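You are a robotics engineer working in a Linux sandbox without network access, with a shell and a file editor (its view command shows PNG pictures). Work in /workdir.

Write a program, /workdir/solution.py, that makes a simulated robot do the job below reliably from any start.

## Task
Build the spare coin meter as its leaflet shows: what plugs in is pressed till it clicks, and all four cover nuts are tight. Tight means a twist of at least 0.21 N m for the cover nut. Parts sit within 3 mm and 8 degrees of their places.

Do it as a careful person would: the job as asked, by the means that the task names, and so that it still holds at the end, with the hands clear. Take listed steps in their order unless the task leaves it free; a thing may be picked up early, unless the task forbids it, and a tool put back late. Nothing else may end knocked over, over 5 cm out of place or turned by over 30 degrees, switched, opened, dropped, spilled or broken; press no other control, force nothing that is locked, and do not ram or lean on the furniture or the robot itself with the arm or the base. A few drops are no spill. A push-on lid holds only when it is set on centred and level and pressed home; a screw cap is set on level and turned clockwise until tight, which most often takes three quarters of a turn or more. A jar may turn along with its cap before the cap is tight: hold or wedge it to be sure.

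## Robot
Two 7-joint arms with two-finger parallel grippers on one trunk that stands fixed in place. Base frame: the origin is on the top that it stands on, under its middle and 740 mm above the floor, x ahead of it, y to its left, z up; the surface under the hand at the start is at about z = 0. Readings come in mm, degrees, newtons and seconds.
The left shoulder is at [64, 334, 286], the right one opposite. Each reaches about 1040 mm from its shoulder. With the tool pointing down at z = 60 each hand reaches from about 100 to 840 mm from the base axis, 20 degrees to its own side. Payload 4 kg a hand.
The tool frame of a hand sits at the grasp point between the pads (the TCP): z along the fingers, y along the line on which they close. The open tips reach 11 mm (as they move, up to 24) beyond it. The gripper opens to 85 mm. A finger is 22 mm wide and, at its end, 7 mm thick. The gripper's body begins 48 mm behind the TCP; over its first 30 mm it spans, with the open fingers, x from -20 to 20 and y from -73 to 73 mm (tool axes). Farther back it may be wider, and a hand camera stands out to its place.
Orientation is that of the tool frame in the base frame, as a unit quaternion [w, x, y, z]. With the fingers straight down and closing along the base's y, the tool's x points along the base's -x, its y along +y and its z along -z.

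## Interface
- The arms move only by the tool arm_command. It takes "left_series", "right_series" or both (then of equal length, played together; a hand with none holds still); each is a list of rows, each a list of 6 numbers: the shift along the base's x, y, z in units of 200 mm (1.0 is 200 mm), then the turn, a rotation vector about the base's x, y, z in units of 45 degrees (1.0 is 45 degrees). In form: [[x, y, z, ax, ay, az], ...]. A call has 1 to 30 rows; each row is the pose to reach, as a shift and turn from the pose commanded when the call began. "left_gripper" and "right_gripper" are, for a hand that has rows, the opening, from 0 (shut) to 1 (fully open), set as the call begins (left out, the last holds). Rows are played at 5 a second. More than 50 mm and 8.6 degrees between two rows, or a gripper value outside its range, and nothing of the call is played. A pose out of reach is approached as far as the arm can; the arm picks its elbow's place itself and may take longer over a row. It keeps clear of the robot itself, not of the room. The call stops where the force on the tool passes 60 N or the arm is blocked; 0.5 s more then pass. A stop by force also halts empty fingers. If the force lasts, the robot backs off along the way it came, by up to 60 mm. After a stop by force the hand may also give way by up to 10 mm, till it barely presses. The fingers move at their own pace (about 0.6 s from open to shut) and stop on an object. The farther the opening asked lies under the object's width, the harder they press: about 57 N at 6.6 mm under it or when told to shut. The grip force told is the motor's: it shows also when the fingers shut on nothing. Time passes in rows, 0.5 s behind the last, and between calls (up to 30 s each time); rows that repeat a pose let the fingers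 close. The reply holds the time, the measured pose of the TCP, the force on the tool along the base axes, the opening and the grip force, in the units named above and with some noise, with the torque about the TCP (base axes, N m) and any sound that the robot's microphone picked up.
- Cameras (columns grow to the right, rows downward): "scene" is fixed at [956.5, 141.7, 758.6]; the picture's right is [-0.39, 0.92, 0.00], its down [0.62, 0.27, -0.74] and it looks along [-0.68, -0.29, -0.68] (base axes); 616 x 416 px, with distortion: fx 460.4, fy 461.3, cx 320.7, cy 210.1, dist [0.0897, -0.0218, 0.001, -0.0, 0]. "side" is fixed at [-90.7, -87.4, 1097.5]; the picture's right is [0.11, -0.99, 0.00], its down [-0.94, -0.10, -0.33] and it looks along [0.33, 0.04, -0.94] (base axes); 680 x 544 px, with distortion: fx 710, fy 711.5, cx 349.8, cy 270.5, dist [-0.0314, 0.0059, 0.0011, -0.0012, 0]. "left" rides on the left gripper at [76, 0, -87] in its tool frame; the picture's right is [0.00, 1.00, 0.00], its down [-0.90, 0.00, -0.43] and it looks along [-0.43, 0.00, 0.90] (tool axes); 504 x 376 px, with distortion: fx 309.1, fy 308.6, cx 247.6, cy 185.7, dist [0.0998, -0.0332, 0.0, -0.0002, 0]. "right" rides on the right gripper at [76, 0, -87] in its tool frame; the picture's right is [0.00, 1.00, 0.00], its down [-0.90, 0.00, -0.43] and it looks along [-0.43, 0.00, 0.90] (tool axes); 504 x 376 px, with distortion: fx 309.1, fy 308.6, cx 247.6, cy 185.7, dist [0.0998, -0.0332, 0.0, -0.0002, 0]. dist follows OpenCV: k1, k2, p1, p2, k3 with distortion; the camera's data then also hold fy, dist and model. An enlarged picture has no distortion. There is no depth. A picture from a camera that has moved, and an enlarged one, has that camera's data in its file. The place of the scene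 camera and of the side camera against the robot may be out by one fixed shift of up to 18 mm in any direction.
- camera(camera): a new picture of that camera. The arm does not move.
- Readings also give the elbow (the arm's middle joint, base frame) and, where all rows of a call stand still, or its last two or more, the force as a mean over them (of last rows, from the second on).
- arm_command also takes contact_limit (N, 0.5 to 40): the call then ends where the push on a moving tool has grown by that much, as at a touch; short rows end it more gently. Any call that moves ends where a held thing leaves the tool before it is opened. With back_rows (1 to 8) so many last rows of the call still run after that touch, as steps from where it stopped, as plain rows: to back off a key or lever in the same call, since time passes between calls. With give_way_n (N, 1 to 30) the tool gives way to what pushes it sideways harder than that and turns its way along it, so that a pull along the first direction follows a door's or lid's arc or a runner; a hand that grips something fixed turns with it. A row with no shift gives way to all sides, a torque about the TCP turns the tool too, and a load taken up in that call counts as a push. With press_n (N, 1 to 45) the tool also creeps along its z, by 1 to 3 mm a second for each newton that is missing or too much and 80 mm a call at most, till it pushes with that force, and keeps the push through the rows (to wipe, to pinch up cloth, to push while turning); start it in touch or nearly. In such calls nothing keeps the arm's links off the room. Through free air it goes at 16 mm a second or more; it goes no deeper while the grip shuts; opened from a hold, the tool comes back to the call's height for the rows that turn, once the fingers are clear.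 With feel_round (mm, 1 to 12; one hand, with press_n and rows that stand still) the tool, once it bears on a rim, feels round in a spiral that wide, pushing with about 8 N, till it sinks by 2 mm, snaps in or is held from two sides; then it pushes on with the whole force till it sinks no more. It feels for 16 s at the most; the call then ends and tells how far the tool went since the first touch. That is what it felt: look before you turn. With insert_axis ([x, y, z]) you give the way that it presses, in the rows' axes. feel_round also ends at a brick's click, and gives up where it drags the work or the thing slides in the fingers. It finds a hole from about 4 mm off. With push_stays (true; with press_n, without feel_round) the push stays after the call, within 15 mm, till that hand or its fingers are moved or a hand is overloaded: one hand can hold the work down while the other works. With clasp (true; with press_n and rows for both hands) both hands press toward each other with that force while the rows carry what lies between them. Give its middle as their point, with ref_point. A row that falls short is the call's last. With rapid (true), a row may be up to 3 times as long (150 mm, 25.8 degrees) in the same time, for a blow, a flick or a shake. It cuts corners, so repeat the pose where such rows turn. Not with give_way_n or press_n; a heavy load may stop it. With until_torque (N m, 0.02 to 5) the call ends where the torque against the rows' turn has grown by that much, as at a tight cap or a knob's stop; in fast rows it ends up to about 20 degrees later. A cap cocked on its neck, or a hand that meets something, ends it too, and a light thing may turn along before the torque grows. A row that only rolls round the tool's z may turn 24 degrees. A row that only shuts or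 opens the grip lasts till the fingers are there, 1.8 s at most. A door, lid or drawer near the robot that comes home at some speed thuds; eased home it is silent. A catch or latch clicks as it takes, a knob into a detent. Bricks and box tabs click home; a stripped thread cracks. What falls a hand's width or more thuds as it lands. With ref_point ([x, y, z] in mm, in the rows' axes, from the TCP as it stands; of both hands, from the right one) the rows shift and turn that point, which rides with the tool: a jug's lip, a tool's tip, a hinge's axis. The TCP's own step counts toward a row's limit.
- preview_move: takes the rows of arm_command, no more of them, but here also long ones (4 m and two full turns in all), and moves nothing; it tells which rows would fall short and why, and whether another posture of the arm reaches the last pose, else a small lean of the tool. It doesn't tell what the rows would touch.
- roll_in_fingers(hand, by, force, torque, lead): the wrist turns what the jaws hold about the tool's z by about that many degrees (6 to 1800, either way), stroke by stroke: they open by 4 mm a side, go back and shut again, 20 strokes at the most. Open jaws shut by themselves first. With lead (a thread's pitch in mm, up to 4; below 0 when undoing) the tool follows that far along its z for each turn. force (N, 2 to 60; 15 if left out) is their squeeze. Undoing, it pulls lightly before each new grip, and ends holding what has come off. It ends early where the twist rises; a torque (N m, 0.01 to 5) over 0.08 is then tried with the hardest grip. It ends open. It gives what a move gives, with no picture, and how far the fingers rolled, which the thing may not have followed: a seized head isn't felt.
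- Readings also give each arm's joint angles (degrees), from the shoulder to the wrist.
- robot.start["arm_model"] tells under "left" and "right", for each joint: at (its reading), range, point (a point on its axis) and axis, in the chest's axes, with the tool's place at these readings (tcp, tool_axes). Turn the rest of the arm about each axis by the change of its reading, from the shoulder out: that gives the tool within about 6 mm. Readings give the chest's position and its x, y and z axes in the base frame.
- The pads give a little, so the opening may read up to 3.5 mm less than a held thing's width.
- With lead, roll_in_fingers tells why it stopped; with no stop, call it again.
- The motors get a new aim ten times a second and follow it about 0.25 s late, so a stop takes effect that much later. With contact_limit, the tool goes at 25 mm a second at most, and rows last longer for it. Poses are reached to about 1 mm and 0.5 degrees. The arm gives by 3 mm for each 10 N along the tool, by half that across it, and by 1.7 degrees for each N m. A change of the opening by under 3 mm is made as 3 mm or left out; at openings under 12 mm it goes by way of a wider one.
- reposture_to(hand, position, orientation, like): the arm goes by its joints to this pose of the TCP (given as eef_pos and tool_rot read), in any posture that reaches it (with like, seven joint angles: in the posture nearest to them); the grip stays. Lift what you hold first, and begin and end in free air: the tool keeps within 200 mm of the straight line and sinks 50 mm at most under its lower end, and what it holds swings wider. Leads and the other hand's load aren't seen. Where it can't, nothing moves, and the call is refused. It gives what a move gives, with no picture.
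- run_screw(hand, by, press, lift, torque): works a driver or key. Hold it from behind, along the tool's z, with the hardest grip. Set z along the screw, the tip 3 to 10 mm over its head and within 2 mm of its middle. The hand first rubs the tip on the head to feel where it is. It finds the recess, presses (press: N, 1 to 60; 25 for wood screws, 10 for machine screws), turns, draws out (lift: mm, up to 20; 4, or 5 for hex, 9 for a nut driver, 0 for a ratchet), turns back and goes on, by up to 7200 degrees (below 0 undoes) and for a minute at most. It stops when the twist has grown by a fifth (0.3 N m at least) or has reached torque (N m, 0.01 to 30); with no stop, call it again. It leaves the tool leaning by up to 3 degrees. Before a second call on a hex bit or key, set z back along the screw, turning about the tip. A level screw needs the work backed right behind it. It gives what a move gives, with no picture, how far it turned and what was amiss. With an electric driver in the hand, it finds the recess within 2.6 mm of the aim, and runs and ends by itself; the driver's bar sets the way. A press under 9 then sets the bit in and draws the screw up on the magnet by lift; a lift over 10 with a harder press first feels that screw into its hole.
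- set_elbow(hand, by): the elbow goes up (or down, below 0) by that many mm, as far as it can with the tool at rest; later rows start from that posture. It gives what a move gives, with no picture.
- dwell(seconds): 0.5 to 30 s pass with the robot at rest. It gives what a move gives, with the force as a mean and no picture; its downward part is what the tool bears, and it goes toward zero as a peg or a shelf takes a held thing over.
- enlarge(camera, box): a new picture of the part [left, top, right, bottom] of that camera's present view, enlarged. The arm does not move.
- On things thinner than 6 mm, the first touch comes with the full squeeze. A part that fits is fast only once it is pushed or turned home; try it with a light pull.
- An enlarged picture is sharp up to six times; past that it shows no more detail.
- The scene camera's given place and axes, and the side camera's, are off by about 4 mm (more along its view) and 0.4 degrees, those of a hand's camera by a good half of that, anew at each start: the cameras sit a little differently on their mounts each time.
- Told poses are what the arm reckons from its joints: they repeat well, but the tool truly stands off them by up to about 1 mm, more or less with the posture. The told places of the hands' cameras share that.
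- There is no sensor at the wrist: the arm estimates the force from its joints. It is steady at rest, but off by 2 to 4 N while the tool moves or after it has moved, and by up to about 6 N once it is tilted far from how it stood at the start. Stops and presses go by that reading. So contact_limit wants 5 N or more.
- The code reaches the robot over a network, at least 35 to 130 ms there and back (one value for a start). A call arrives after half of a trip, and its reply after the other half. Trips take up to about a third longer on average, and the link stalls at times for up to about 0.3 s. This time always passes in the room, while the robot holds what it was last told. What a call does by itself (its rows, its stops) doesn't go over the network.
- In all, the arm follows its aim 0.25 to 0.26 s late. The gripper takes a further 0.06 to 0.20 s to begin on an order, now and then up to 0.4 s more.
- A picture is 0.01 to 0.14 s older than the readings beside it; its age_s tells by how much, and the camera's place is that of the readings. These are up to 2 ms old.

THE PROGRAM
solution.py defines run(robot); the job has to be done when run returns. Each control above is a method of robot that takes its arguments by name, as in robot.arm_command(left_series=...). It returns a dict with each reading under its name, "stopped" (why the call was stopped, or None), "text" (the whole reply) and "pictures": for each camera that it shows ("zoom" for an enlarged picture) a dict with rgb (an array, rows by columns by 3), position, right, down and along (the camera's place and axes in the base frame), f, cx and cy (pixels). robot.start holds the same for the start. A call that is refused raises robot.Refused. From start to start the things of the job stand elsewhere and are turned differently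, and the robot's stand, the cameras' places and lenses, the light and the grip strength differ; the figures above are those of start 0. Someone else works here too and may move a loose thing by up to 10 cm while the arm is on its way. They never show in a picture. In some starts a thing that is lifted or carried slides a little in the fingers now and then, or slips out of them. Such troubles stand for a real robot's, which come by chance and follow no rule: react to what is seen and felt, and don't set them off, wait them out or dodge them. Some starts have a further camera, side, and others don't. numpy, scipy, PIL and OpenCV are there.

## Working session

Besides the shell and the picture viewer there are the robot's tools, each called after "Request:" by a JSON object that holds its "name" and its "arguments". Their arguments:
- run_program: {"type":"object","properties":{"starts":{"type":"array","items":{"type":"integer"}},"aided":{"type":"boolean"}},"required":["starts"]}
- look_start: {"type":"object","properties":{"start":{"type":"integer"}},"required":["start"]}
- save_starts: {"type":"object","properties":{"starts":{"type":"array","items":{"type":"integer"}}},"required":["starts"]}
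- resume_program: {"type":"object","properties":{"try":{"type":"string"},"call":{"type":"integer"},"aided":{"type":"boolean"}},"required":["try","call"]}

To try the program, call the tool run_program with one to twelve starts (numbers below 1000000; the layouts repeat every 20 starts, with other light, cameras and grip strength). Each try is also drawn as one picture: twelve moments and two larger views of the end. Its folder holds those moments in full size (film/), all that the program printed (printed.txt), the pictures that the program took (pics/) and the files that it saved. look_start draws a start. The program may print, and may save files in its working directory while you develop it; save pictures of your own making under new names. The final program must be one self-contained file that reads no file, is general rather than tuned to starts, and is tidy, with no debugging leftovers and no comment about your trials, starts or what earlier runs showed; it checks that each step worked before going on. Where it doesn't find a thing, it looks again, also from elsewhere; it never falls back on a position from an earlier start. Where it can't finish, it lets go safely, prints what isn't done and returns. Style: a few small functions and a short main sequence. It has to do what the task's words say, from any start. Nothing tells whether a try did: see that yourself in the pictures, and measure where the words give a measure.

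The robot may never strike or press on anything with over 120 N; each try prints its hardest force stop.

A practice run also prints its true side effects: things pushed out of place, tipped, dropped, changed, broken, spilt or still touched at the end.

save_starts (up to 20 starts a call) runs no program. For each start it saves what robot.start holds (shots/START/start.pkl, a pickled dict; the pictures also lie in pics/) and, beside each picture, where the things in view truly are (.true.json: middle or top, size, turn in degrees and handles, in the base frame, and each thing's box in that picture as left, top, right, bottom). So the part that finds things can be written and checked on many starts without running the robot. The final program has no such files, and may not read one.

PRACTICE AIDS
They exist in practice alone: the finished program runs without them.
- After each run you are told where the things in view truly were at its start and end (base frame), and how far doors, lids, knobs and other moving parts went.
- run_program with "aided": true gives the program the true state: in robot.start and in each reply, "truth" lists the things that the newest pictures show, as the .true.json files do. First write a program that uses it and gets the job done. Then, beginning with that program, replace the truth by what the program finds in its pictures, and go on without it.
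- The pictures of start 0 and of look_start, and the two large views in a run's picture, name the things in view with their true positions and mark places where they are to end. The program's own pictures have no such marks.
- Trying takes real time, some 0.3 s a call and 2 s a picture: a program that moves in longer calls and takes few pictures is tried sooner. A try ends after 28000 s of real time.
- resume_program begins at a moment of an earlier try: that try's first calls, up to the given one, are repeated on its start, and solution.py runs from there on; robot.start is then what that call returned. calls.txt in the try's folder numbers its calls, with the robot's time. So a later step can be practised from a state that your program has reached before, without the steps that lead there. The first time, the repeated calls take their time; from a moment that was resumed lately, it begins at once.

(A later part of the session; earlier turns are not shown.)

```bash
cd /workdir; grep -v "arm_ \|settled\|sight \[\|confirm" runs/025_start0/printed.txt | cut -c1-190 | sed 's/np.float64//g' | cut -c1-170 | head -190
```

```text
[     0 c0 r0] ===== board 0
[    16 c9 r15] calibrate right [-0.3 -2.3 -2.3] #1 share 0.88 n 312 v2
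[    48 c45 r47] calibrate left [-0.2  0.7 -2.8] #2 share 0.88 n 312 v2
[    71 c73 r71] large case [309.1   2.1  33.3] err [ 1.1  1.1 -0.7] tilt 0/0 yaw -88.6/-89.0 #3 share 0.60 n 5100 v4
[    71 c73 r74] large board [ 412.1 -226.7   42. ] err [ 1.1  1.3 -1. ] tilt 0/0 yaw -90.0/-90.0 #4 share 0.54 n 4740 v4
[    71 c73 r76] large token box [ 313. -207.   27.] err [ 1.  1. -2.] tilt 1/0 yaw 90.1/-90.0 #5 share 0.54 n 2623 v4
[    71 c73 r79] large cover [353.7 260.6  31.1] err [ 0.7  0.6 -0.9] tilt 0/0 yaw -90.0/-90.0 #6 share 0.86 n 1894 v4
[   102 c88 r109] identify timer [ 486.5 -339.1   13. ] tilt 58 err [ 0.5 -0.1 -1. ] tilt 58/58 yaw -104.1/-104.0 #7 share 0.77 n 479 v3
[   135 c102 r138] identify cap [ 112.3 -195.7    5.7] tilt 2 err [ 0.3  0.3 -2.3] tilt 2/0 yaw 0.4/-55.0 #8 share 0.58 n 168 v3
[   160 c117 r168] identify nut [ 72.  230.5   5.8] tilt 2 err [-0.   0.5 -1.2] tilt 2/0 yaw -0.3/3.0 #9 share 0.50 n 531 v3
[   194 c130 r206] identify nut [ -4.3 250.2   5.3] tilt 0 err [-0.3  0.2 -1.7] tilt 0/0 yaw 48.0/-128.0 #10 share 0.73 n 521 v3
[   229 c143 r235]     repo l  [389.2 304.8 379.9] F [0.5, 1.0, -0.1] w 85.3 0.1 []
[   234 c147 r249] identify nut [183.  216.2  14.7] tilt 1 err [-0.   0.2 -1.3] tilt 1/0 yaw 83.9/-137.0 #11 share 0.65 n 526 v3
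[   257 c159 r276] identify nut [208.1 154.3  14.3] tilt 2 err [ 0.1  0.3 -1.7] tilt 2/0 yaw 168.0/-136.0 #12 share 0.68 n 567 v3
[   286 c174 r307] identify relay [ 239.1 -198.2   19.9] tilt 90 err [ 0.1 -0.2 -1.1] tilt 90/90 yaw -22.7/-23.0 #13 share 0.71 n 539 v3
[   304 c186 r324] identify sensor [ 376.3 -372.    15.7] tilt 89 err [ 0.3  0.  -1.3] tilt 89/90 yaw 1.5/1.0 #14 share 0.62 n 429 v3
[   320 c199 r342] identify display [ 217.9 -398.4   19. ] tilt 90 err [-0.1  0.6 -1. ] tilt 90/90 yaw 10.0/-170.0 #15 share 0.65 n 659 v3
[   336 c211 r364] identify chute [ 362.2 -334.7   27. ] tilt 0 err [ 0.2  0.3 -1. ] tilt 0/0 yaw 12.8/13.0 #16 share 0.71 n 876 v3
[   355 c223 r385] identify NOTHING ['mouthpiece'] [ 249.  -127.5   16. ] #17 share 0.25 n 545 v3
[   372 c235 r404] identify mouthpiece [ 155.8 -346.3   15.9] tilt 30 err [ 0.8  0.7 -0.1] tilt 30/30 yaw -36.4/-36.0 #18 share 0.61 n 661 v3
[   388 c247 r420] identify fuse [ 254.  -129.4    7.6] tilt 91 err [ 1.  -0.4 -1.4] tilt 91/90 yaw -134.1/72.0 #19 share 0.55 n 222 v3
[   401 c259 r432] examine board right [-1.1 -1.   0. ] [-0.2 -0.   0. ] err [-0.   0.4 -1. ] tilt 0/0 yaw -90.0/-90.0 #20 share 0.55 n 3776 v3
[   414 c271 r445] examine case right [-0.6 -0.3 -1.4] [ 0.1 -0.1 -0.1] err [ 0.5  0.7 -2.1] tilt 0/0 yaw -88.8/-89.0 #21 share 0.57 n 4407 v3
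[   414 c271 r445] PICK board right [ 397.  -227.6   48.6] direct True lean 0 cost 3.2 width 30 opening 45 strain 0.3
[   437 c289 r472] hold [-0.4 -0.1 -0.7] [ 0.  -0.1 -0. ] [(0.61), (0.57)] err [ 0.3  0.1 -0.5] tilt 1/0 yaw -88.5/-88.0 #25 share 0.61 n 1098 v1
[   446 c296 r486] hold [-0.2 -0.  -0.3] [-0.   0.1  0. ] [(0.5), (0.5)] err [ 0.1  0.2 -0.2] tilt 1/1 yaw -88.0/-88.0 #26 share 0.50 n 1095 v1
[   446 c296 r486] PRESS board feel 0 proud 0.0 [-0.2 -0.2  0. ] [-0.2  1.4  0.7] 
[   450 c298 r490] LET GO opening 45 lean 1 ('board', array([361.2,   2.2,  39.5]))
[   450 c299 r490] ===== timer 1
[   450 c299 r495] PICK timer right [ 480.9 -337.4   35.4] direct False lean 8 cost 13.9 width 32 opening 47 strain 0.3
[   485 c316 r530] LET GO opening 47 lean 50 ('timer', array([ 330.1, -435.1,   15. ]))
[   485 c316 r530] ===== timer 1
[   496 c329 r545] examine timer right [-0.7 -1.  -1. ] [-0.3  0.1 -0.4] err [ 0.4  1.  -1.1] tilt 0/0 yaw 149.6/150.0 #29 share 0.74 n 467 v3
[   496 c329 r547] PICK timer right [ 329.4 -436.1   35.9] direct True lean 0 cost 2.9 width 22 opening 37 strain 0.2
[   523 c347 r575] hold [0. 0. 0.] [-0. -0.  0.] [(0.67), (0.67)] err [ 0.1  0.3 -1. ] tilt 0/0 yaw 91.2/-89.0 #33 share 0.67 n 122 v1
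[   532 c353 r589] PRESS timer feel 0 proud -0.8 [-0.7  0.  -0.8] [ 0.9 -0.5  0.4] heard: snap
[   535 c355 r593] LET GO opening 37 lean 1 ('timer', array([344.6, -46.5,  31.6]))
[   535 c355 r593] ===== relay 2
[   535 c355 r599] PICK relay right [ 241.6 -199.3   36.7] direct False lean 20 cost 24.5 width 30 opening 45 strain 0.3
[   572 c373 r636] LET GO opening 45 lean 20 ('relay', array([ 300.1, -434.6,   11.1]))
[   572 c373 r636] ===== relay 2
[   585 c386 r650] examine relay right [0.4 1.4 0.2] [0.7 0.  0.2] err [ 0.5  0.8 -0.9] tilt 90/90 yaw -60.4/60.0 #35 share 0.65 n 512 v3
[   585 c386 r654] PICK relay right [ 291.  -450.4   24.5] direct False lean 50 cost 15.3 width 30 opening 45 strain 0.4
relay: the relay does not lie as it should
[   602 c391 r667] ===== relay 2
[   615 c403 r681] examine relay right [0. 0. 0.] [ 0.  0. -0.] err [73.5 51.8 -0.9] tilt 90/90 yaw -60.4/64.0 #37 share 0.01 n 460 v3
relay: the relay is not where it was
[   615 c403 r681] ===== relay 2
[   686 c477 r747] identify relay [ 226.9 -484.3   11. ] tilt 89 err [-0.1  0.7 -1. ] tilt 89/90 yaw 2.2/64.0 #38 share 0.58 n 531 v3
[   686 c477 r751] PICK relay right [ 220.  -499.7   27.2] direct False lean 40 cost 15.4 width 30 opening 45 strain 0.3
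[   726 c493 r788] LET GO opening 45 lean 50 ('relay', array([ 434.8, -434.6,   15.1]))
[   726 c493 r788] ===== relay 2
[   738 c505 r801] examine relay right [-0.6 -0.5 -1.3] [0.1 0.2 0.9] err [ 0.2 -0.1 -1.2] tilt 0/0 yaw -149.2/-149.0 #40 share 0.81 n 429 v3
[   738 c505 r803] PICK relay right [ 434.1 -435.2   35.2] direct True lean 0 cost 3.4 width 30 opening 45 strain 0.4
[   758 c516 r821]    REFUSED reposture_to it found no way there; nothing moved
[   773 c524 r838] LET GO opening 45 lean 0 ('relay', array([ 330.2, -435.3,   13.8]))
relay: it found no way there; nothing moved
[   773 c524 r838] ===== relay 2
[   784 c537 r851] examine relay right [-0.1  0.5 -0.2] [-0.2  0.3  0.2] err [ 0.2  0.2 -1.4] tilt 0/0 yaw 150.0/150.0 #42 share 0.77 n 426 v3
[   784 c537 r853] PICK relay right [ 330.2 -434.7   35.1] direct True lean 0 cost 3.2 width 30 opening 45 strain 0.2
[   804 c548 r871]    REFUSED reposture_to it found no way there; nothing moved
[   818 c556 r888] LET GO opening 45 lean 0 ('relay', array([ 329.7, -435.7,   13.5]))
relay: it found no way there; nothing moved
[   818 c556 r888] ===== relay 2
[   868 c615 r941] large case [308.6   1.4  33.5] err [ 0.6  0.4 -0.5] tilt 0/0 yaw -88.6/-89.0 #44 share 0.49 n 9454 v4
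[   868 c615 r958] large token box [ 313.1 -206.7   28.3] err [ 1.1  1.3 -0.7] tilt 1/0 yaw 90.1/-90.0 #45 share 0.53 n 2622 v4
[   868 c615 r983] large cover [353.6 260.   31. ] err [ 0.6  0.  -1. ] tilt 0/0 yaw -90.0/-90.0 #46 share 0.88 n 1901 v4
[   920 c630 r1029] identify cap [ 111.9 -195.6    6.3] tilt 6 err [-0.1  0.4 -1.7] tilt 6/0 yaw 131.8/-55.0 #47 share 0.60 n 168 v3
[   946 c646 r1062] identify nut [ 72.  230.    5.7] tilt 1 err [-0.   0.  -1.3] tilt 1/0 yaw 120.0/3.0 #48 share 0.66 n 529 v3
[   982 c659 r1101] identify nut [ -4.  250.1   5.3] tilt 0 err [ 0.   0.1 -1.7] tilt 0/0 yaw 60.2/-128.0 #49 share 0.62 n 521 v3
[  1012 c673 r1135] identify nut [182.7 215.7  15. ] tilt 2 err [-0.3 -0.3 -1. ] tilt 2/0 yaw 143.8/-137.0 #50 share 0.73 n 556 v3
[  1032 c685 r1163] identify nut [207.6 153.4  14.9] tilt 1 err [-0.4 -0.6 -1.1] tilt 1/0 yaw 132.1/-136.0 #51 share 0.61 n 536 v3
[  1056 c700 r1191] identify sensor [ 376.2 -371.4   15.7] tilt 90 err [ 0.2  0.6 -1.3] tilt 90/90 yaw 1.2/1.0 #52 share 0.72 n 372 v3
[  1071 c712 r1210] identify relay [ 330.2 -435.1   13.9] tilt 1 err [ 0.2  0.9 -1.1] tilt 1/0 yaw -29.8/150.0 #53 share 0.74 n 451 v3
[  1085 c724 r1225] identify display [ 218.2 -397.8   18.8] tilt 89 err [ 0.2  1.2 -1.2] tilt 89/90 yaw 10.0/-170.0 #54 share 0.54 n 690 v3
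[  1100 c736 r1245] identify chute [ 362.3 -334.6   26.8] tilt 0 err [ 0.3  0.4 -1.2] tilt 0/0 yaw -167.2/13.0 #55 share 0.63 n 879 v3
[  1120 c748 r1266] identify mouthpiece [ 155.9 -346.2   15.4] tilt 30 err [ 0.9  0.8 -0.6] tilt 30/30 yaw -36.6/-37.0 #56 share 0.70 n 660 v3
[  1132 c751 r1275]     repo r  [242.8 -55.  380.1] F [-0.3, -0.9, 3.4] w 85.3 0.0 []
[  1142 c763 r1286] identify fuse [ 254.2 -129.6    7.8] tilt 91 err [ 1.2 -0.6 -1.2] tilt 91/90 yaw 108.1/72.0 #57 share 0.65 n 220 v3
[  1157 c775 r1303] examine case right [-0.3 -0.2 -0.9] [ 0.1 -0.  -0.2] err [ 0.3  0.1 -1.4] tilt 0/0 yaw -88.8/-89.0 #58 share 0.49 n 7820 v3
[  1157 c775 r1303] PICK relay right [ 330.3 -435.1   35.3] direct True lean 1 cost 3.2 width 30 opening 45 strain 0.2
[  1181 c793 r1334] hold [0. 0. 0.] [ 0.  0. -0.] [(0.66), (0.54)] err [ 0.   0.3 -0.9] tilt 0/1 yaw -89.0/-89.0 #62 share 0.66 n 126 v1
[  1190 c799 r1350] PRESS relay feel 0 proud -0.8 [ 0.2  0.2 -0.8] [-0.  -0.7 -0.3] heard: snap
[  1193 c801 r1354] LET GO opening 45 lean 1 ('relay', array([342.9,  49.5,  31.8]))
[  1193 c801 r1354] ===== display 3
[  1224 c817 r1386] examine display left [-0.2 -0.4 -1.2] [-31.  177.3   2.1] err [-0.   0.7 -2.5] tilt 90/90 yaw -170.2/-170.0 #63 share 0.60 n 561 v3
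[  1245 c829 r1407] examine case left [ 0.3 -0.  -0.3] [ 0.2 -0.   0.1] err [ 0.2 -0.6 -1.5] tilt 0/0 yaw -88.7/-89.0 #64 share 0.50 n 7783 v3
[  1245 c829 r1407] PICK display left [ 215.1 -381.7   33.5] direct False lean 40 cost 21.6 width 52 opening 67 strain 1.0
[  1275 c844 r1439] LET GO opening 67 lean 51 ('display', array([ 239.8, -195.1,   23. ]))
[  1275 c844 r1439] ===== display 3
[  1297 c860 r1461] examine display right [2.1 0.3 0.1] [ 0.4 -0.6  0.1] err [ 0.7  0.1 -1. ] tilt 0/0 yaw 90.2/-90.0 #66 share 0.71 n 581 v3
[  1321 c875 r1485] examine display left [-0.4 -0.2 -0.9] [0.1 0.1 0. ] err [ 0.3 -0.1 -1.9] tilt 0/0 yaw 90.2/-90.0 #67 share 0.71 n 571 v3
[  1321 c875 r1487] PICK display left [ 241.3 -195.3   40.5] direct True lean 0 cost 6.7 width 52 opening 67 strain 0.9
[  1349 c893 r1515] hold [ 0.1 -0.   0.3] [-0.  0.  0.] [(0.64), (0.6)] err [-0.4 -0.1 -1.5] tilt 0/0 yaw -89.1/-89.0 #71 share 0.64 n 152 v1
[  1357 c899 r1530] PRESS display feel 0 proud -1.9 [-0.2  1.4 -1.9] [-0.8  0.3  0.1] heard: snap
[  1361 c901 r1534] LET GO opening 58 lean 1 ('display', array([391.8,   3.5,  29.6]))
[  1361 c901 r1534] ===== fuse 4
[  1387 c916 r1563] examine case right [ 0.6  1.4 -0.1] [-0.4 -0.2  0.1] err [ 0.4  0.5 -2.3] tilt 0/0 yaw -88.6/-89.0 #72 share 0.53 n 7806 v3
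[  1387 c916 r1563] PICK fuse right [ 251.8 -134.1   32. ] direct False lean 1 cost 34.2 width 27 opening 42 strain 0.5
[  1418 c933 r1596] LET GO opening 42 lean 30 ('fuse', array([ 224.9, -180. ,   17.3]))
[  1418 c933 r1596] ===== fuse 4
[  1428 c945 r1607] examine fuse right [ 1.1  0.4 -0.1] [-0.3 89.7  1. ] err [-0.1 -0.6 -0.9] tilt 90/90 yaw 177.2/0.0 #74 share 0.64 n 229 v3
[  1454 c960 r1630] examine fuse left [-0.1 -0.6 -0.2] [-2.4  0.5 -0.1] err [-0.2 -1.2 -1.6] tilt 92/90 yaw 84.1/0.0 #75 share 0.51 n 234 v3
[  1469 c972 r1646] examine case left [ 0.1 -0.4  0.4] [0.3 0.1 0. ] err [ 0.5  0.  -1.9] tilt 0/0 yaw -88.6/-89.0 #76 share 0.52 n 7900 v3
[  1469 c972 r1646] PICK fuse left [ 225.7 -157.3   36.6] direct False lean 42 cost 21.7 width 18 opening 33 strain 0.3
[  1499 c987 r1677] LET GO opening 33 lean 51 ('fuse', array([ 225.1, -180. ,   20.3]))
[  1499 c987 r1677] ===== fuse 4
[  1521 c1003 r1697] examine fuse right [ 0.8  0.6 -0.3] [  -1.2   -0.5 -161.3] err [-0.2 -0.3 -3. ] tilt 0/0 yaw -71.3/95.0 #78 share 0.88 n 179 v3
[  1544 c1018 r1721] examine fuse left [-0.2 -0.4 -0.5] [ 0.6  0.1 70.6] err [-0.3 -0.7 -3.5] tilt 0/0 yaw -0.7/95.0 #79 share 0.65 n 178 v3
[  1544 c1018 r1722] PICK fuse left [ 225.8 -179.8   42.4] direct True lean 0 cost 8.3 width 18 opening 33 strain 0.6
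[  1569 c1036 r1749] hold [ 0.  -0.   0.1] [0. 0. 0.] [(0.39), (0.39)] err [ 0.5  0.3 -3. ] tilt 0/0 yaw -133.7/125.0 #83 share 0.39 n 62 v1
[  1578 c1042 r1768] PRESS fuse feel 0 proud -5.7 [ 0.7 -0.3 -5.7] [ 0.6  1.  -0.5] heard: snap
[  1581 c1044 r1773] LET GO opening 22 lean 1 ('fuse', array([387.4,  50.6,  24.2]))
[  1581 c1044 r1773] ===== sensor 5
[  1604 c1059 r1799] examine case right [ 0.8  0.3 -0. ] [-0.4  0.  -0.1] err [ 0.5  0.6 -2.5] tilt 0/0 yaw -88.7/-89.0 #84 share 0.52 n 7524 v3
[  1604 c1059 r1799] PICK sensor right [ 376.5 -387.4   36.5] direct False lean 30 cost 15.7 width 28 opening 43 strain 0.5
[  1640 c1076 r1834] LET GO opening 43 lean 60 ('sensor', array([ 435. , -435.4,   13.5]))
[  1640 c1076 r1834] ===== sensor 5
[  1652 c1088 r1848] examine sensor right [-1.3 -0.2 -0.5] [0.2 0.7 0.4] err [-0.1  0.4 -1. ] tilt 0/0 yaw 120.8/121.0 #86 share 0.68 n 367 v3
[  1652 c1088 r1849] PICK sensor right [ 434.  -435.7   35.6] direct True lean 0 cost 3.0 width 16 opening 31 strain 0.4
[  1682 c1106 r1880] hold [ 0.  -0.   0.1] [-0.  0.  0.] [(0.57), (0.57)] err [ 0.5  0.2 -1.2] tilt 0/0 yaw -88.5/-89.0 #90 share 0.57 n 95 v1
[  1691 c1112 r1893] PRESS sensor feel 0 proud 0.5 [0.2 0.2 0.5] [ 0.1 -0.1  0.1] heard: snap
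[  1694 c1114 r1897] LET GO opening 31 lean 0 ('sensor', array([281. , -21.6,  20.2]))
[  1694 c1114 r1897] ===== chute 6
[  1694 c1114 r1900] PICK chute right [ 362.3 -334.6   45.2] direct True lean 0 cost 3.0 width 24 opening 39 strain 0.2
[  1719 c1132 r1928] hold [-0.1  0.  -0.2] [-0.  -0.1 -0. ] [(0.63), (0.63)] err [ 0.4 -0.2 -0.4] tilt 1/1 yaw -88.5/92.0 #94 share 0.63 n 250 v1
[  1728 c1139 r1943] hold [-0.   0.  -0.1] [ 0. -0. -0.] [(0.6), (0.49)] err [-0.   0.4 -0.5] tilt 0/1 yaw -88.5/91.0 #95 share 0.60 n 250 v1
[  1728 c1139 r1943] PRESS chute feel 0 proud 1.3 [-0.4  0.1  1.3] [-0.2  0.   0.1] 
[  1731 c1141 r1947] LET GO opening 39 lean 0 ('chute', array([278.9,  50.4,  24.3]))
[  1731 c1142 r1948] ===== token box 7
[  1742 c1154 r1958] examine token box right [-0.1 -1.4 -1.1] [-0.4 -1.2 -0.2] err [ 0.5  0.  -1.9] tilt 1/0 yaw 89.9/-90.0 #97 share 0.56 n 1779 v3
[  1742 c1154 r1959] PICK token box right [ 312.3 -208.1   54. ] direct True lean 1 cost 2.8 width 6 opening 21 strain 0.3
[  1762 c1172 r1985] hold [ 0.  -0.  -0.2] [0. 0. 0.] [(0.33), (0.33)] err [ 1.1  0.1 -1.8] tilt 0/1 yaw -88.9/-89.0 #101 share 0.33 n 459 v1
[  1771 c1179 r2002] hold [-0.1 -0.  -0.2] [ 0.  -0.3 -0. ] [(0.5), (0.47)] err [ 0.2 -0.1 -1.1] tilt 1/1 yaw -88.6/-89.0 #102 share 0.50 n 461 v1
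[  1771 c1179 r2002] PRESS token box feel 0 proud 0.1 [-0.1  0.5  0.1] [-0.3 -1.1  0. ] 
[  1775 c1181 r2007] LET GO opening 21 lean 2 ('token box', array([230.4,  -0.1,  24.8]))
[  1775 c1182 r2007] ===== cover 8
[  1793 c1197 r2025] examine cover left [-0.5 -0.5 -0.2] [-0.1 -0.2  0. ] err [ 0.1 -0.5 -1.2] tilt 0/0 yaw -90.0/-90.0 #104 share 0.75 n 1687 v3
[  1806 c1209 r2041] examine case left [-0.4 -0.2  0.1] [0.2 0.  0.1] err [ 0.2 -0.2 -1.5] tilt 0/0 yaw -88.5/-89.0 #105 share 0.48 n 9537 v3
[  1818 c1218 r2054] PICK cover left [357.1 259.6  51.3] direct True lean 0 cost 3.0 width 13 opening 28 strain 0.5
[  1835 c1231 r2075] hold [ 0. -0.  0.] [-0.  0.  0.] [(0.56), (0.56)] err [-0.3 -0.  -0.9] tilt 0/0 yaw -88.4/-88.0 #109 share 0.56 n 181 v1
[  1841 c1237 r2091] hold [0.  0.  0.1] [-0.  0.  0.] [(0.5), (0.48)] err [-0.1 -0.1 -1.5] tilt 0/0 yaw -88.4/-89.0 #110 share 0.50 n 181 v1
[  1841 c1237 r2091] PRESS cover feel 0 proud 0.5 [ 0.1 -0.5  0.5] [-0.1 -0.   0.2] 
[  1846 c1239 r2098] LET GO opening 28 lean 0 ('cover', array([307.9,   1. ,  59.6]))
[  1846 c1240 r2099] ===== nut 9
[  1867 c1255 r2123] examine nut right [ 0.7  0.6 -0. ] [ -1.   -0.4 -12.2] err [ 0.2  0.1 -1.1] tilt 0/0 yaw 120.0/-136.0 #112 share 0.74 n 539 v3
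[  1882 c1267 r2141] examine case right [-0.3  0.6  1.2] [-0.   0.2 -0.1] err [-0.4  1.  -1.3] tilt 0/0 yaw -88.7/-89.0 #113 share 0.59 n 2356 v3
[  1882 c1267 r2141] PICK nut right [208.4 154.   35. ] direct True lean 0 cost 3.4 width 28 opening 43 strain 0.5
[  1904 c1285 r2172] hold [-0.  -0.  -0.1] [ 0. -0. -0.] [(0.7), (0.7)] err [ 0.4  0.6 -1. ] tilt 0/0 yaw 166.4/-138.0 #117 share 0.70 n 171 v1
[  1910 c1290 r2187] hold [-0.  -0.  -0.1] [ 0.  0. -0.] [(0.72), (0.7)] err [ 0.3  0.5 -0.9] tilt 1/0 yaw 165.9/-138.0 #118 share 0.72 n 170 v1
[  1910 c1290 r2187] PRESS nut feel 0 proud 5.6 [ 0.3 -0.6  5.6] [-1.   0.1 -0.4] 
[  1920 c1291 r2218]     roll r {'by': 200} [209.4  86.   83.7] F [-0.4, 0.0, 0.1] w 40.9 0.1 ['fingers rolled: 200.0', 'strokes: 2']
[  1920 c1291 r2218] keys ['stopped', 'text', 'time_s', 'chest position', 'chest axes', 'fingers rolled', 'strokes', 'truth', 'pictures']
[  1923 c1293 r2221] LET GO opening 43 lean 1 
[  1923 c1293 r2221] ===== nut 10
[  1942 c1306 r2243] examine nut right [ 0.3  0.3 -0.1] [-1.1 -0.5 -0.3] err [-0.1  0.2 -1.1] tilt 0/0 yaw 143.5/-137.0 #119 share 0.68 n 533 v3
[  1942 c1306 r2243] PICK nut right [183.1 216.1  35. ] direct True lean 0 cost 4.1 width 28 opening 43 strain 1.1
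[  1965 c1324 r2275] hold [ 0.  -0.   0.1] [0. 0. 0.] [(0.74), (0.74)] err [-0.2  0.1 -0.7] tilt 0/0 yaw -43.6/-170.0 #123 share 0.74 n 148 v1
[  1970 c1328 r2287] hold [ 0. -0.  0.] [ 0. -0.  0.] [(0.75), (0.75)] err [ 0.3  0.  -1.3] tilt 0/0 yaw -43.6/-170.0 #124 share 0.75 n 148 v1
[  1970 c1328 r2287] PRESS nut feel 0 proud 5.1 [ 1.  -0.7  5.1] [ 0.1 -0.1  0.1] 
[  1990 c1329 r2329]     roll r {'by': 200} [403.3  89.9  84.9] F [0.4, -1.4, 1.3] w 39.7 0.1 ['fingers rolled: 200.0', 'strokes: 3']
[  1990 c1329 r2329] keys ['stopped', 'text', 'time_s', 'chest position', 'chest axes', 'fingers rolled', 'strokes', 'truth', 'pictures']
[  1993 c1331 r2332] LET GO opening 43 lean 1 
[  1993 c1331 r2332] ===== nut 11
[  2013 c1346 r2353] examine case left [0.3 0.8 0.8] [1.5 0.2 0.1] err [-0.2  0.5 -0.4] tilt 2/0 yaw -88.6/-89.0 #125 share 0.43 n 3099 v3
[  2013 c1346 r2353] PICK nut left [ 78.1 219.2  28.4] direct False lean 31 cost 14.9 width 28 opening 43 strain 1.1
[  2044 c1362 r2385] LET GO opening 43 lean 30 ('nut', array([345.5, 255.3,  14.2]))
[  2044 c1362 r2385] ===== nut 11
[  2054 c1374 r2397] examine nut left [-0.1 -0.7  0.4] [  1.3  -0.2 174.2] err [ 0.4 -0.4 -1.4] tilt 0/0 yaw 84.2/63.0 #127 share 0.71 n 541 v3
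[  2054 c1374 r2397] PICK nut left [345.6 254.6  34.7] direct True lean 0 cost 3.0 width 28 opening 43 strain 0.2
[  2077 c1392 r2424] hold [0.1 0.  0.2] [-0.  0.  0.] [(0.71), (0.71)] err [ 0.7 -0.6 -2.3] tilt 1/1 yaw -163.6/-8.0 #131 share 0.71 n 171 v1
[  2084 c1398 r2437] hold [0.  0.  0.9] [-0.  0.  0.] [(0.59), (0.65)] err [ 0.5  0.1 -2.8] tilt 2/0 yaw -163.7/-4.0 #132 share 0.65 n 172 v1
[  2084 c1398 r2437] PRESS nut feel 0 proud 4.8 [0.8 0.7 4.8] [ 0.4  0.3 -0.1] 
[  2094 c1399 r2462]     roll l {'by': 200} [213.2 -90.6  81.6] F [1.1, -0.1, 0.4] w 40.3 0.0 ['fingers rolled: 200.0', 'strokes: 2']
[  2094 c1399 r2462] keys ['stopped', 'text', 'time_s', 'chest position', 'chest axes', 'fingers rolled', 'strokes', 'truth', 'pictures']
[  2097 c1401 r2464] LET GO opening 43 lean 2 
[  2097 c1401 r2464] ===== nut 12
[  2097 c1401 r2465] PICK nut left [-12.2 241.1  28.2] direct False lean 30 cost 16.6 width 28 opening 43 strain 2.2
[  2134 c1418 r2505] LET GO opening 43 lean 30 ('nut', array([345.4, 254.9,  13.6]))
[  2134 c1418 r2505] ===== nut 12
[  2145 c1430 r2518] examine nut left [ 1.3 -0.4  0.8] [-0.5  0.  -6.3] err [-0.3 -0.4 -1.6] tilt 1/0 yaw -96.0/0.0 #134 share 0.62 n 564 v3
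[  2145 c1430 r2518] PICK nut left [347.  254.8  37.5] direct True lean 1 cost 3.8 width 28 opening 43 strain 0.2
[  2168 c1448 r2546] hold [0.1 0.  0.2] [-0.  0. -0.] [(0.67), (0.67)] err [-0.   0.2 -2.8] tilt 1/1 yaw -163.5/-73.0 #138 share 0.67 n 173 v1
[  2175 c1454 r2560] hold [0. 0. 0.] [-0.  0. -0.] [(0.68), (0.68)] err [ 0.3  0.4 -2.2] tilt 2/0 yaw -163.5/-73.0 #139 share 0.68 n 173 v1
[  2175 c1454 r2560] PRESS nut feel 0 proud 6.1 [0.9 0.1 6.1] [ 0.  -0.   0.1] 
[  2195 c1455 r2594]     roll l {'by': 200} [407.5 -84.   86.6] F [0.6, 0.5, 0.3] w 40.3 0.0 ['fingers rolled: 200.0', 'strokes: 3']
[  2195 c1455 r2594] keys ['stopped', 'text', 'time_s', 'chest position', 'chest axes', 'fingers rolled', 'strokes', 'truth', 'pictures']
[  2198 c1457 r2596] LET GO opening 43 lean 2 
[  2198 c1457 r2596] ===== mouthpiece 13
[  2216 c1470 r2618] examine mouthpiece left [-0.1 -0.6 -1. ] [ 0.5 -0.  -1.5] err [-0.2  0.2 -1.5] tilt 30/31 yaw -38.3/-38.0 #140 share 0.56 n 646 v3
```

View /workdir/runs/025_start0/film.png

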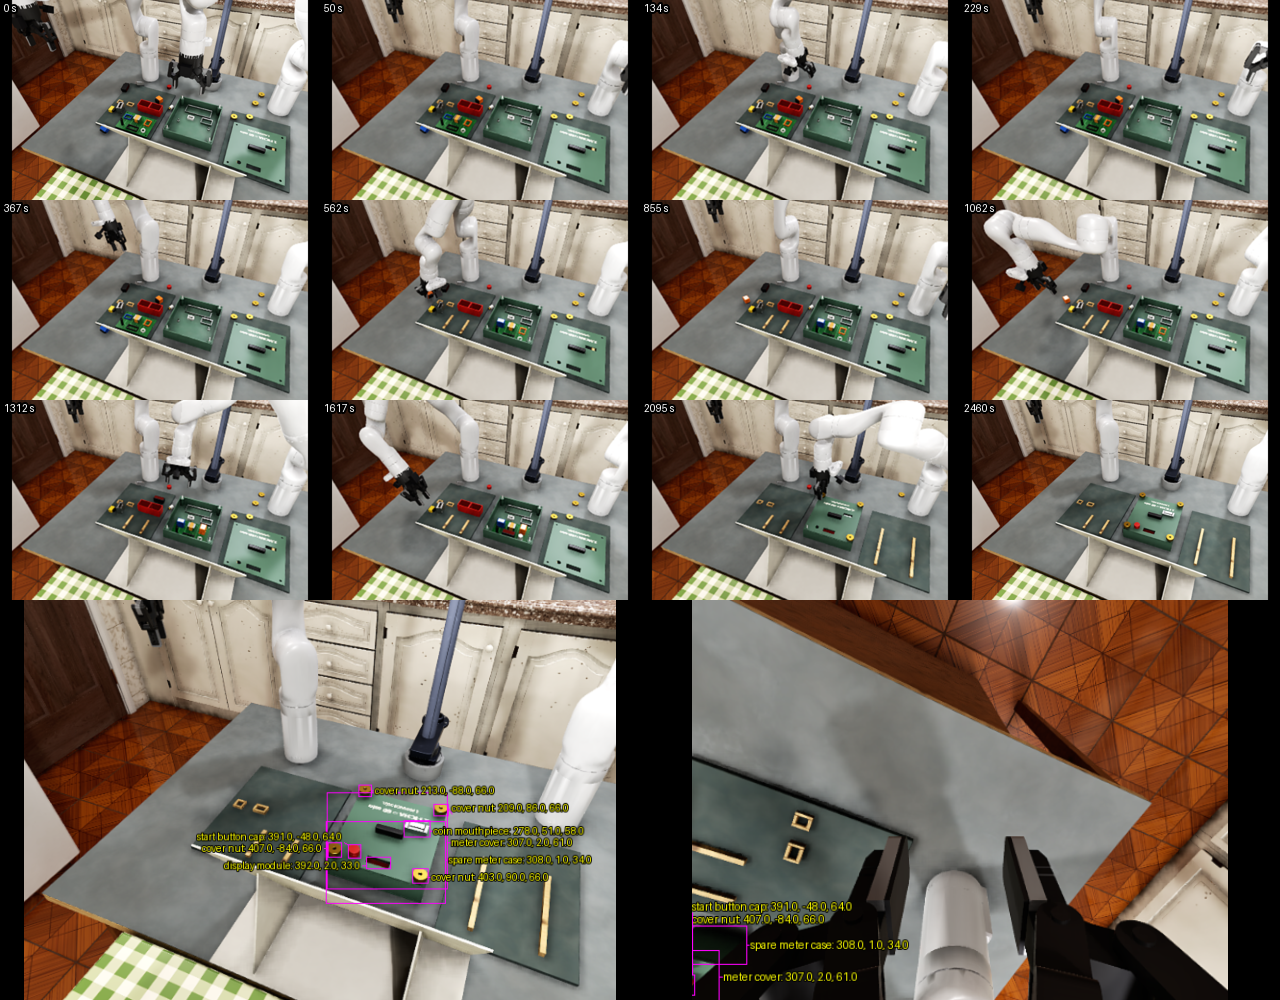

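```bash
cd /workdir && sed 's/np.float64//g; s/, .stops so far[^]]*//; s/ \[.stops so far[^]]*\]/ []/' runs/025_start12/printed.txt > /tmp/p.txt; grep -n "stopped\|^[a-z]\|REFUSED\|repo \|NOTHING\|PICK\|PRESS\|PUSH\|examine case" /tmp/p.txt | cut -c1-185 | head -120
```

```text
8:[    98 c83 r101]     repo r  [ 334.7 -147.6  380.1] F [-1.4, 1.1, 1.5] w 85.1 0.0 []
14:[   226 c155 r239]     repo l  [224.5 615.6 380. ] F [-0.4, -0.6, 0.0] w 85.1 0.0 []
21:[   389 c246 r427] identify NOTHING ['fuse'] [ 244.5 -124.5   16. ] #18 share 0.41 n 252 v3
22:[   414 c260 r456] identify NOTHING ['fuse'] [ 610.5 -213.    16. ] #19 share 0.26 n 59 v3
23:[   436 c273 r482] identify NOTHING ['fuse'] [ 540. -213.   16.] #20 share 0.51 n 64 v3
24:[   460 c288 r510] identify NOTHING ['fuse'] [ 592.5 -213.    16. ] #21 share 0.38 n 25 v3
25:[   484 c300 r541] identify NOTHING ['fuse'] [ 558. -213.   16.] #22 share 0.38 n 20 v3
27:[   519 c324 r570] examine case right [-0.2 -0.3 -1.4] [-0.4  0.   0. ] err [ 0.4 -0.8 -2.2] tilt 0/0 yaw -179.3/-179.0 #24 share 0.64 n 4463 v3
28:[   519 c324 r570] PICK board right [ 396.5 -228.6   48.5] direct True lean 0 cost 4.2 width 30 opening 45 strain 0.3
38:[   550 c349 r608] PRESS board feel 0 proud 1.2 [ 0.  -0.2  1.2] [ 0.4 -1.3 -0.4] 
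42:[   553 c352 r617] PICK timer right [ 214.8 -141.    41.3] direct False lean 10 cost 25.3 width 32 opening 47 strain 0.4
51:[   603 c382 r673] PICK timer right [ 271.2 -444.5   27.1] direct False lean 40 cost 15.2 width 32 opening 47 strain 0.4
58:[   649 c409 r719] PICK timer right [ 434.5 -435.2   35.1] direct True lean 1 cost 3.2 width 22 opening 37 strain 0.4
67:[   682 c433 r759] PRESS timer feel 0 proud -2.1 [-0.4 -0.3 -2.1] [0.7 0.3 0.6] heard: snap
71:[   736 c464 r816] examine case left [-0.3  0.2  1. ] [ 0.2  0.  -0.1] err [-0.2 -0.7 -0.7] tilt 0/0 yaw -179.4/-179.0 #40 share 0.62 n 7820 v3
72:[   736 c464 r816] PICK relay left [ 341.3 -346.2   36. ] direct False lean 50 cost 18.3 width 30 opening 39 strain 2.0
79:[   774 c491 r858] PICK relay left [166.   45.1  36.2] direct True lean 0 cost 3.5 width 30 opening 45 strain 0.4
88:[   808 c515 r904] PRESS relay feel 0 proud -1.0 [-0.2  1.7 -1. ] [0.8 0.8 0.6] heard: snap
92:[   826 c530 r931] PICK display left [ 271.5 -320.1   34.1] direct False lean 0 cost 28.8 width 52 opening 67 strain 1.2
100:[   874 c560 r987] PICK display left [367.1 449.3  26.5] direct False lean 40 cost 18.7 width 52 opening 67 strain 0.5
107:[   947 c604 r1068] examine case right [ 0.  -0.3 -1.4] [-0.3  0.   0.1] err [-0.3 -1.  -2.4] tilt 1/0 yaw -179.3/-179.0 #52 share 0.52 n 7782 v3
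108:[   947 c604 r1068] PICK display right [ 358.5 -315.4   42. ] direct True lean 0 cost 6.0 width 52 opening 67 strain 0.4
117:[   981 c628 r1120] PRESS display feel 0 proud -1.1 [ 0.6  0.1 -1.1] [-0.2 -0.3  0.3] heard: snap
120:[  1052 c704 r1201] identify NOTHING ['fuse'] [379.5 -36.   50.7] #57 share 0.52 n 37 v3
121:[  1066 c716 r1220] identify NOTHING ['fuse'] [285.  -36.   50.8] #58 share 0.37 n 57 v3
122:[  1081 c728 r1234] identify NOTHING ['fuse'] [ 414.  -268.5   16. ] #59 share 0.21 n 134 v3
125:[  1153 c769 r1320] examine case left [ 0.6 -0.2  1.6] [ 0.4 -0.  -0.1] err [ 0.  -0.5 -0.8] tilt 0/0 yaw -179.4/-179.0 #62 share 0.61 n 7583 v3
126:[  1153 c769 r1320] PICK fuse left [ 250.1 -131.5   32.3] direct False lean 1 cost 38.7 width 27 opening 42 strain 0.5
134:[  1219 c812 r1387] examine case right [ 0.4 -0.2 -1.2] [ 0.1 -0.  -0.1] err [ 0.4 -0.7 -2. ] tilt 0/0 yaw -179.5/-179.0 #65 share 0.51 n 7865 v3
135:[  1219 c812 r1387] PICK fuse right [ 138.8 -120.4   27.9] direct False lean 20 cost 27.9 width 18 opening 33 strain 0.4
145:[  1306 c870 r1474] examine case left [-0.5  0.1  1.1] [-0.1  0.   0. ] err [-0.  -0.6 -0.8] tilt 0/0 yaw -179.5/-179.0 #69 share 0.57 n 7876 v3
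146:[  1306 c870 r1474] PICK fuse left [ 256.3 -410.4   26.3] direct False lean 50 cost 21.1 width 18 opening 33 strain 0.6
154:[  1348 c898 r1517] PICK fuse left [166.3  45.4  34.5] direct True lean 0 cost 8.1 width 18 opening 33 strain 0.3
163:[  1380 c922 r1559] PRESS fuse feel 0 proud -6.4 [-0.1  1.2 -6.4] [-0.2 -0.7 -0. ] heard: snap
166:[  1407 c939 r1588] examine case right [ 1.   0.1 -0.6] [-0.  -0.1 -0.1] err [ 0.6 -0.5 -1.8] tilt 0/0 yaw -179.5/-179.0 #76 share 0.50 n 7647 v3
167:[  1407 c939 r1588] PICK sensor right [ 457.9 -359.4   39. ] direct False lean 30 cost 27.5 width 28 opening 43 strain 0.6
175:[  1445 c967 r1629] PICK sensor right [ 416.7 -446.7   27.2] direct False lean 42 cost 16.0 width 28 opening 43 strain 0.6
182:[  1487 c994 r1674] PICK sensor right [ 360.6 -435.8   35.1] direct True lean 0 cost 3.0 width 16 opening 31 strain 0.2
191:[  1520 c1018 r1715] PRESS sensor feel 0 proud -1.8 [-0.3 -0.3 -1.8] [-0.2  0.1  0.2] heard: snap
194:[  1524 c1020 r1722] PICK chute right [ 410.3 -362.2   44.7] direct True lean 0 cost 3.5 width 24 opening 39 strain 0.6
204:[  1556 c1045 r1763] PRESS chute feel 0 proud -1.0 [ 0.2 -0.8 -1. ] [0.  0.4 0.7] 
209:[  1570 c1060 r1778] PICK token box right [ 312.7 -208.3   54. ] direct True lean 1 cost 2.9 width 6 opening 21 strain 0.3
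219:[  1600 c1085 r1821] PRESS token box feel 0 proud -0.8 [ 0.7  0.6 -0.8] [0.5 0.1 0.3] 
224:[  1634 c1115 r1857] examine case left [-0.2 -0.1  0.5] [-0.   0.2 -0. ] err [ 0.2 -0.3 -1.3] tilt 0/0 yaw -179.5/-179.0 #99 share 0.58 n 9204 v3
227:[  1643 c1124 r1866] PICK cover left [356.9 259.7  52.3] direct True lean 0 cost 3.3 width 13 opening 28 strain 0.7
235:[  1668 c1144 r1899] PRESS cover feel 0 proud 1.1 [-0.8  0.7  1.1] [-0. -0.  0.] 
239:[  1672 c1147 r1907] PICK nut left [194.6 123.3  35.6] direct False lean 21 cost 16.4 width 28 opening 43 strain 0.2
246:[  1708 c1174 r1949] PICK nut left [374.6 166.   35.2] direct True lean 0 cost 3.1 width 28 opening 43 strain 0.3
255:[  1734 c1198 r1988] PRESS nut feel 0 proud 6.6 [ 0.7 -0.7  6.6] [ 0.6  0.2 -0.1] 
257:[  1744 c1199 r2020] keys ['stopped', 'text', 'time_s', 'chest position', 'chest axes', 'fingers rolled', 'strokes', 'truth', 'pictures']
261:[  1786 c1229 r2067] examine case right [1.6 0.6 1.7] [ 0.9 -0.8 -0. ] err [0.3 1.2 0.1] tilt 1/0 yaw -179.6/-179.0 #114 share 0.56 n 2643 v3
262:[  1786 c1229 r2067] PICK nut right [194.1 229.3  34.1] direct True lean 0 cost 3.8 width 28 opening 43 strain 1.0
271:[  1815 c1253 r2112] PRESS nut feel 0 proud 3.4 [-0.2 -0.8  3.4] [-0.2  1.   1.9] 
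273:[  1825 c1254 r2144] keys ['stopped', 'text', 'time_s', 'chest position', 'chest axes', 'fingers rolled', 'strokes', 'truth', 'pictures']
276:[  1846 c1271 r2168] examine case left [-0.8 -1.3  1.7] [-0.9 -0.6 -0. ] err [0.2 0.5 1.8] tilt 1/0 yaw -179.6/-179.0 #120 share 0.51 n 3087 v3
277:[  1846 c1271 r2168] PICK nut left [ 69.3 238.1  26.2] direct False lean 40 cost 14.6 width 28 opening 43 strain 0.3
284:[  1887 c1298 r2223] PICK nut left [346.4 254.2  35.3] direct True lean 1 cost 2.9 width 28 opening 43 strain 0.2
293:[  1916 c1322 r2271] PRESS nut feel 0 proud 5.1 [ 0.1 -1.3  5.1] [-0.4  0.9  0.5] 
295:[  1934 c1323 r2314] keys ['stopped', 'text', 'time_s', 'chest position', 'chest axes', 'fingers rolled', 'strokes', 'truth', 'pictures']
298:[  1937 c1325 r2317] PICK nut left [-19.1 268.1  26.2] direct False lean 40 cost 16.1 width 28 opening 43 strain 1.4
305:[  1978 c1353 r2367] PICK nut left [344.8 254.8  35.4] direct True lean 1 cost 3.1 width 28 opening 43 strain 0.2
314:[  2006 c1377 r2402] PRESS nut feel 0 proud 4.6 [ 0.9 -0.8  4.6] [-0.3  0.1  0.2] 
316:[  2016 c1378 r2427] keys ['stopped', 'text', 'time_s', 'chest position', 'chest axes', 'fingers rolled', 'strokes', 'truth', 'pictures']
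320:[  2037 c1393 r2454] PICK mouthpiece left [ 190.5 -300.2   38.4] direct True lean 0 cost 4.3 width 22 opening 37 strain 1.5
321:[  2048 c1396 r2462]     repo l  [225.2  44.1 380.4] F [-0.4, -2.3, 1.1] w 85.1 0.0 []
322:mouthpiece: the left arm cannot get there
326:[  2099 c1429 r2511] PICK mouthpiece left [ 190.4 -300.3   34.9] direct True lean 0 cost 5.1 width 48 opening 63 strain 1.8
336:[  2133 c1454 r2572] PRESS mouthpiece feel 0 proud -0.9 [ 0.4  1.2 -0.9] [-0.5 -1.3  0.2] 
351:[  2152 c1472 r2613] PUSH_HOME mouthpiece False
360:[  2161 c1484 r2628] PICK mouthpiece left [377.7  29.9  85.9] direct True lean 5 cost 4.3 width 22 opening 37 strain 0.5
383:[  2191 c1508 r2682] PRESS mouthpiece feel 0 proud 0.6 [0.4 0.  0.6] [ 0. -0.  0.] 
398:[  2206 c1520 r2710] PUSH_HOME mouthpiece False
407:[  2215 c1532 r2723] PICK mouthpiece left [377.7  30.8  85.8] direct True lean 5 cost 4.4 width 22 opening 37 strain 0.5
429:[  2245 c1555 r2769] PRESS mouthpiece feel 0 proud -8.0 [ 1.4  0.6 -8. ] [ 1.3 -1.   0.5] heard: snap
441:[  2259 c1569 r2786] PICK cap left [ 190.6 -210.6   34.6] direct True lean 2 cost 3.8 width 24 opening 39 strain 1.0
464:[  2288 c1593 r2829] PRESS cap feel 0 proud -5.1 [ 0.6 -0.5 -5.1] [0.4 1.3 1.4] heard: snap
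```

```bash
cd /workdir && sed -n 503,517p runs/025_start0/calls.txt | cut -c1-420; grep -n "" runs/025_start0/calls.txt | sed -n 1,3p | cut -c1-300; ls runs/025_start0
```

```text
503 736.8 s arm_command
504 737.6 s arm_command
505 737.8 s enlarge
506 743.1 s preview_move
507 747.3 s arm_command
508 749.4 s arm_command
509 750.2 s arm_command
510 750.3 s enlarge
511 753.0 s arm_command
512 754.7 s arm_command
513 756.1 s arm_command
514 756.3 s preview_move
515 758.3 s arm_command
516 758.5 s preview_move
517 761.2 s arm_command
1:1 0.3 s preview_move
2:2 6.9 s arm_command
3:3 8.7 s arm_command
calls.txt
film
film.png
fits.pkl
pics
printed.txt
solution.py
states.pkl
```

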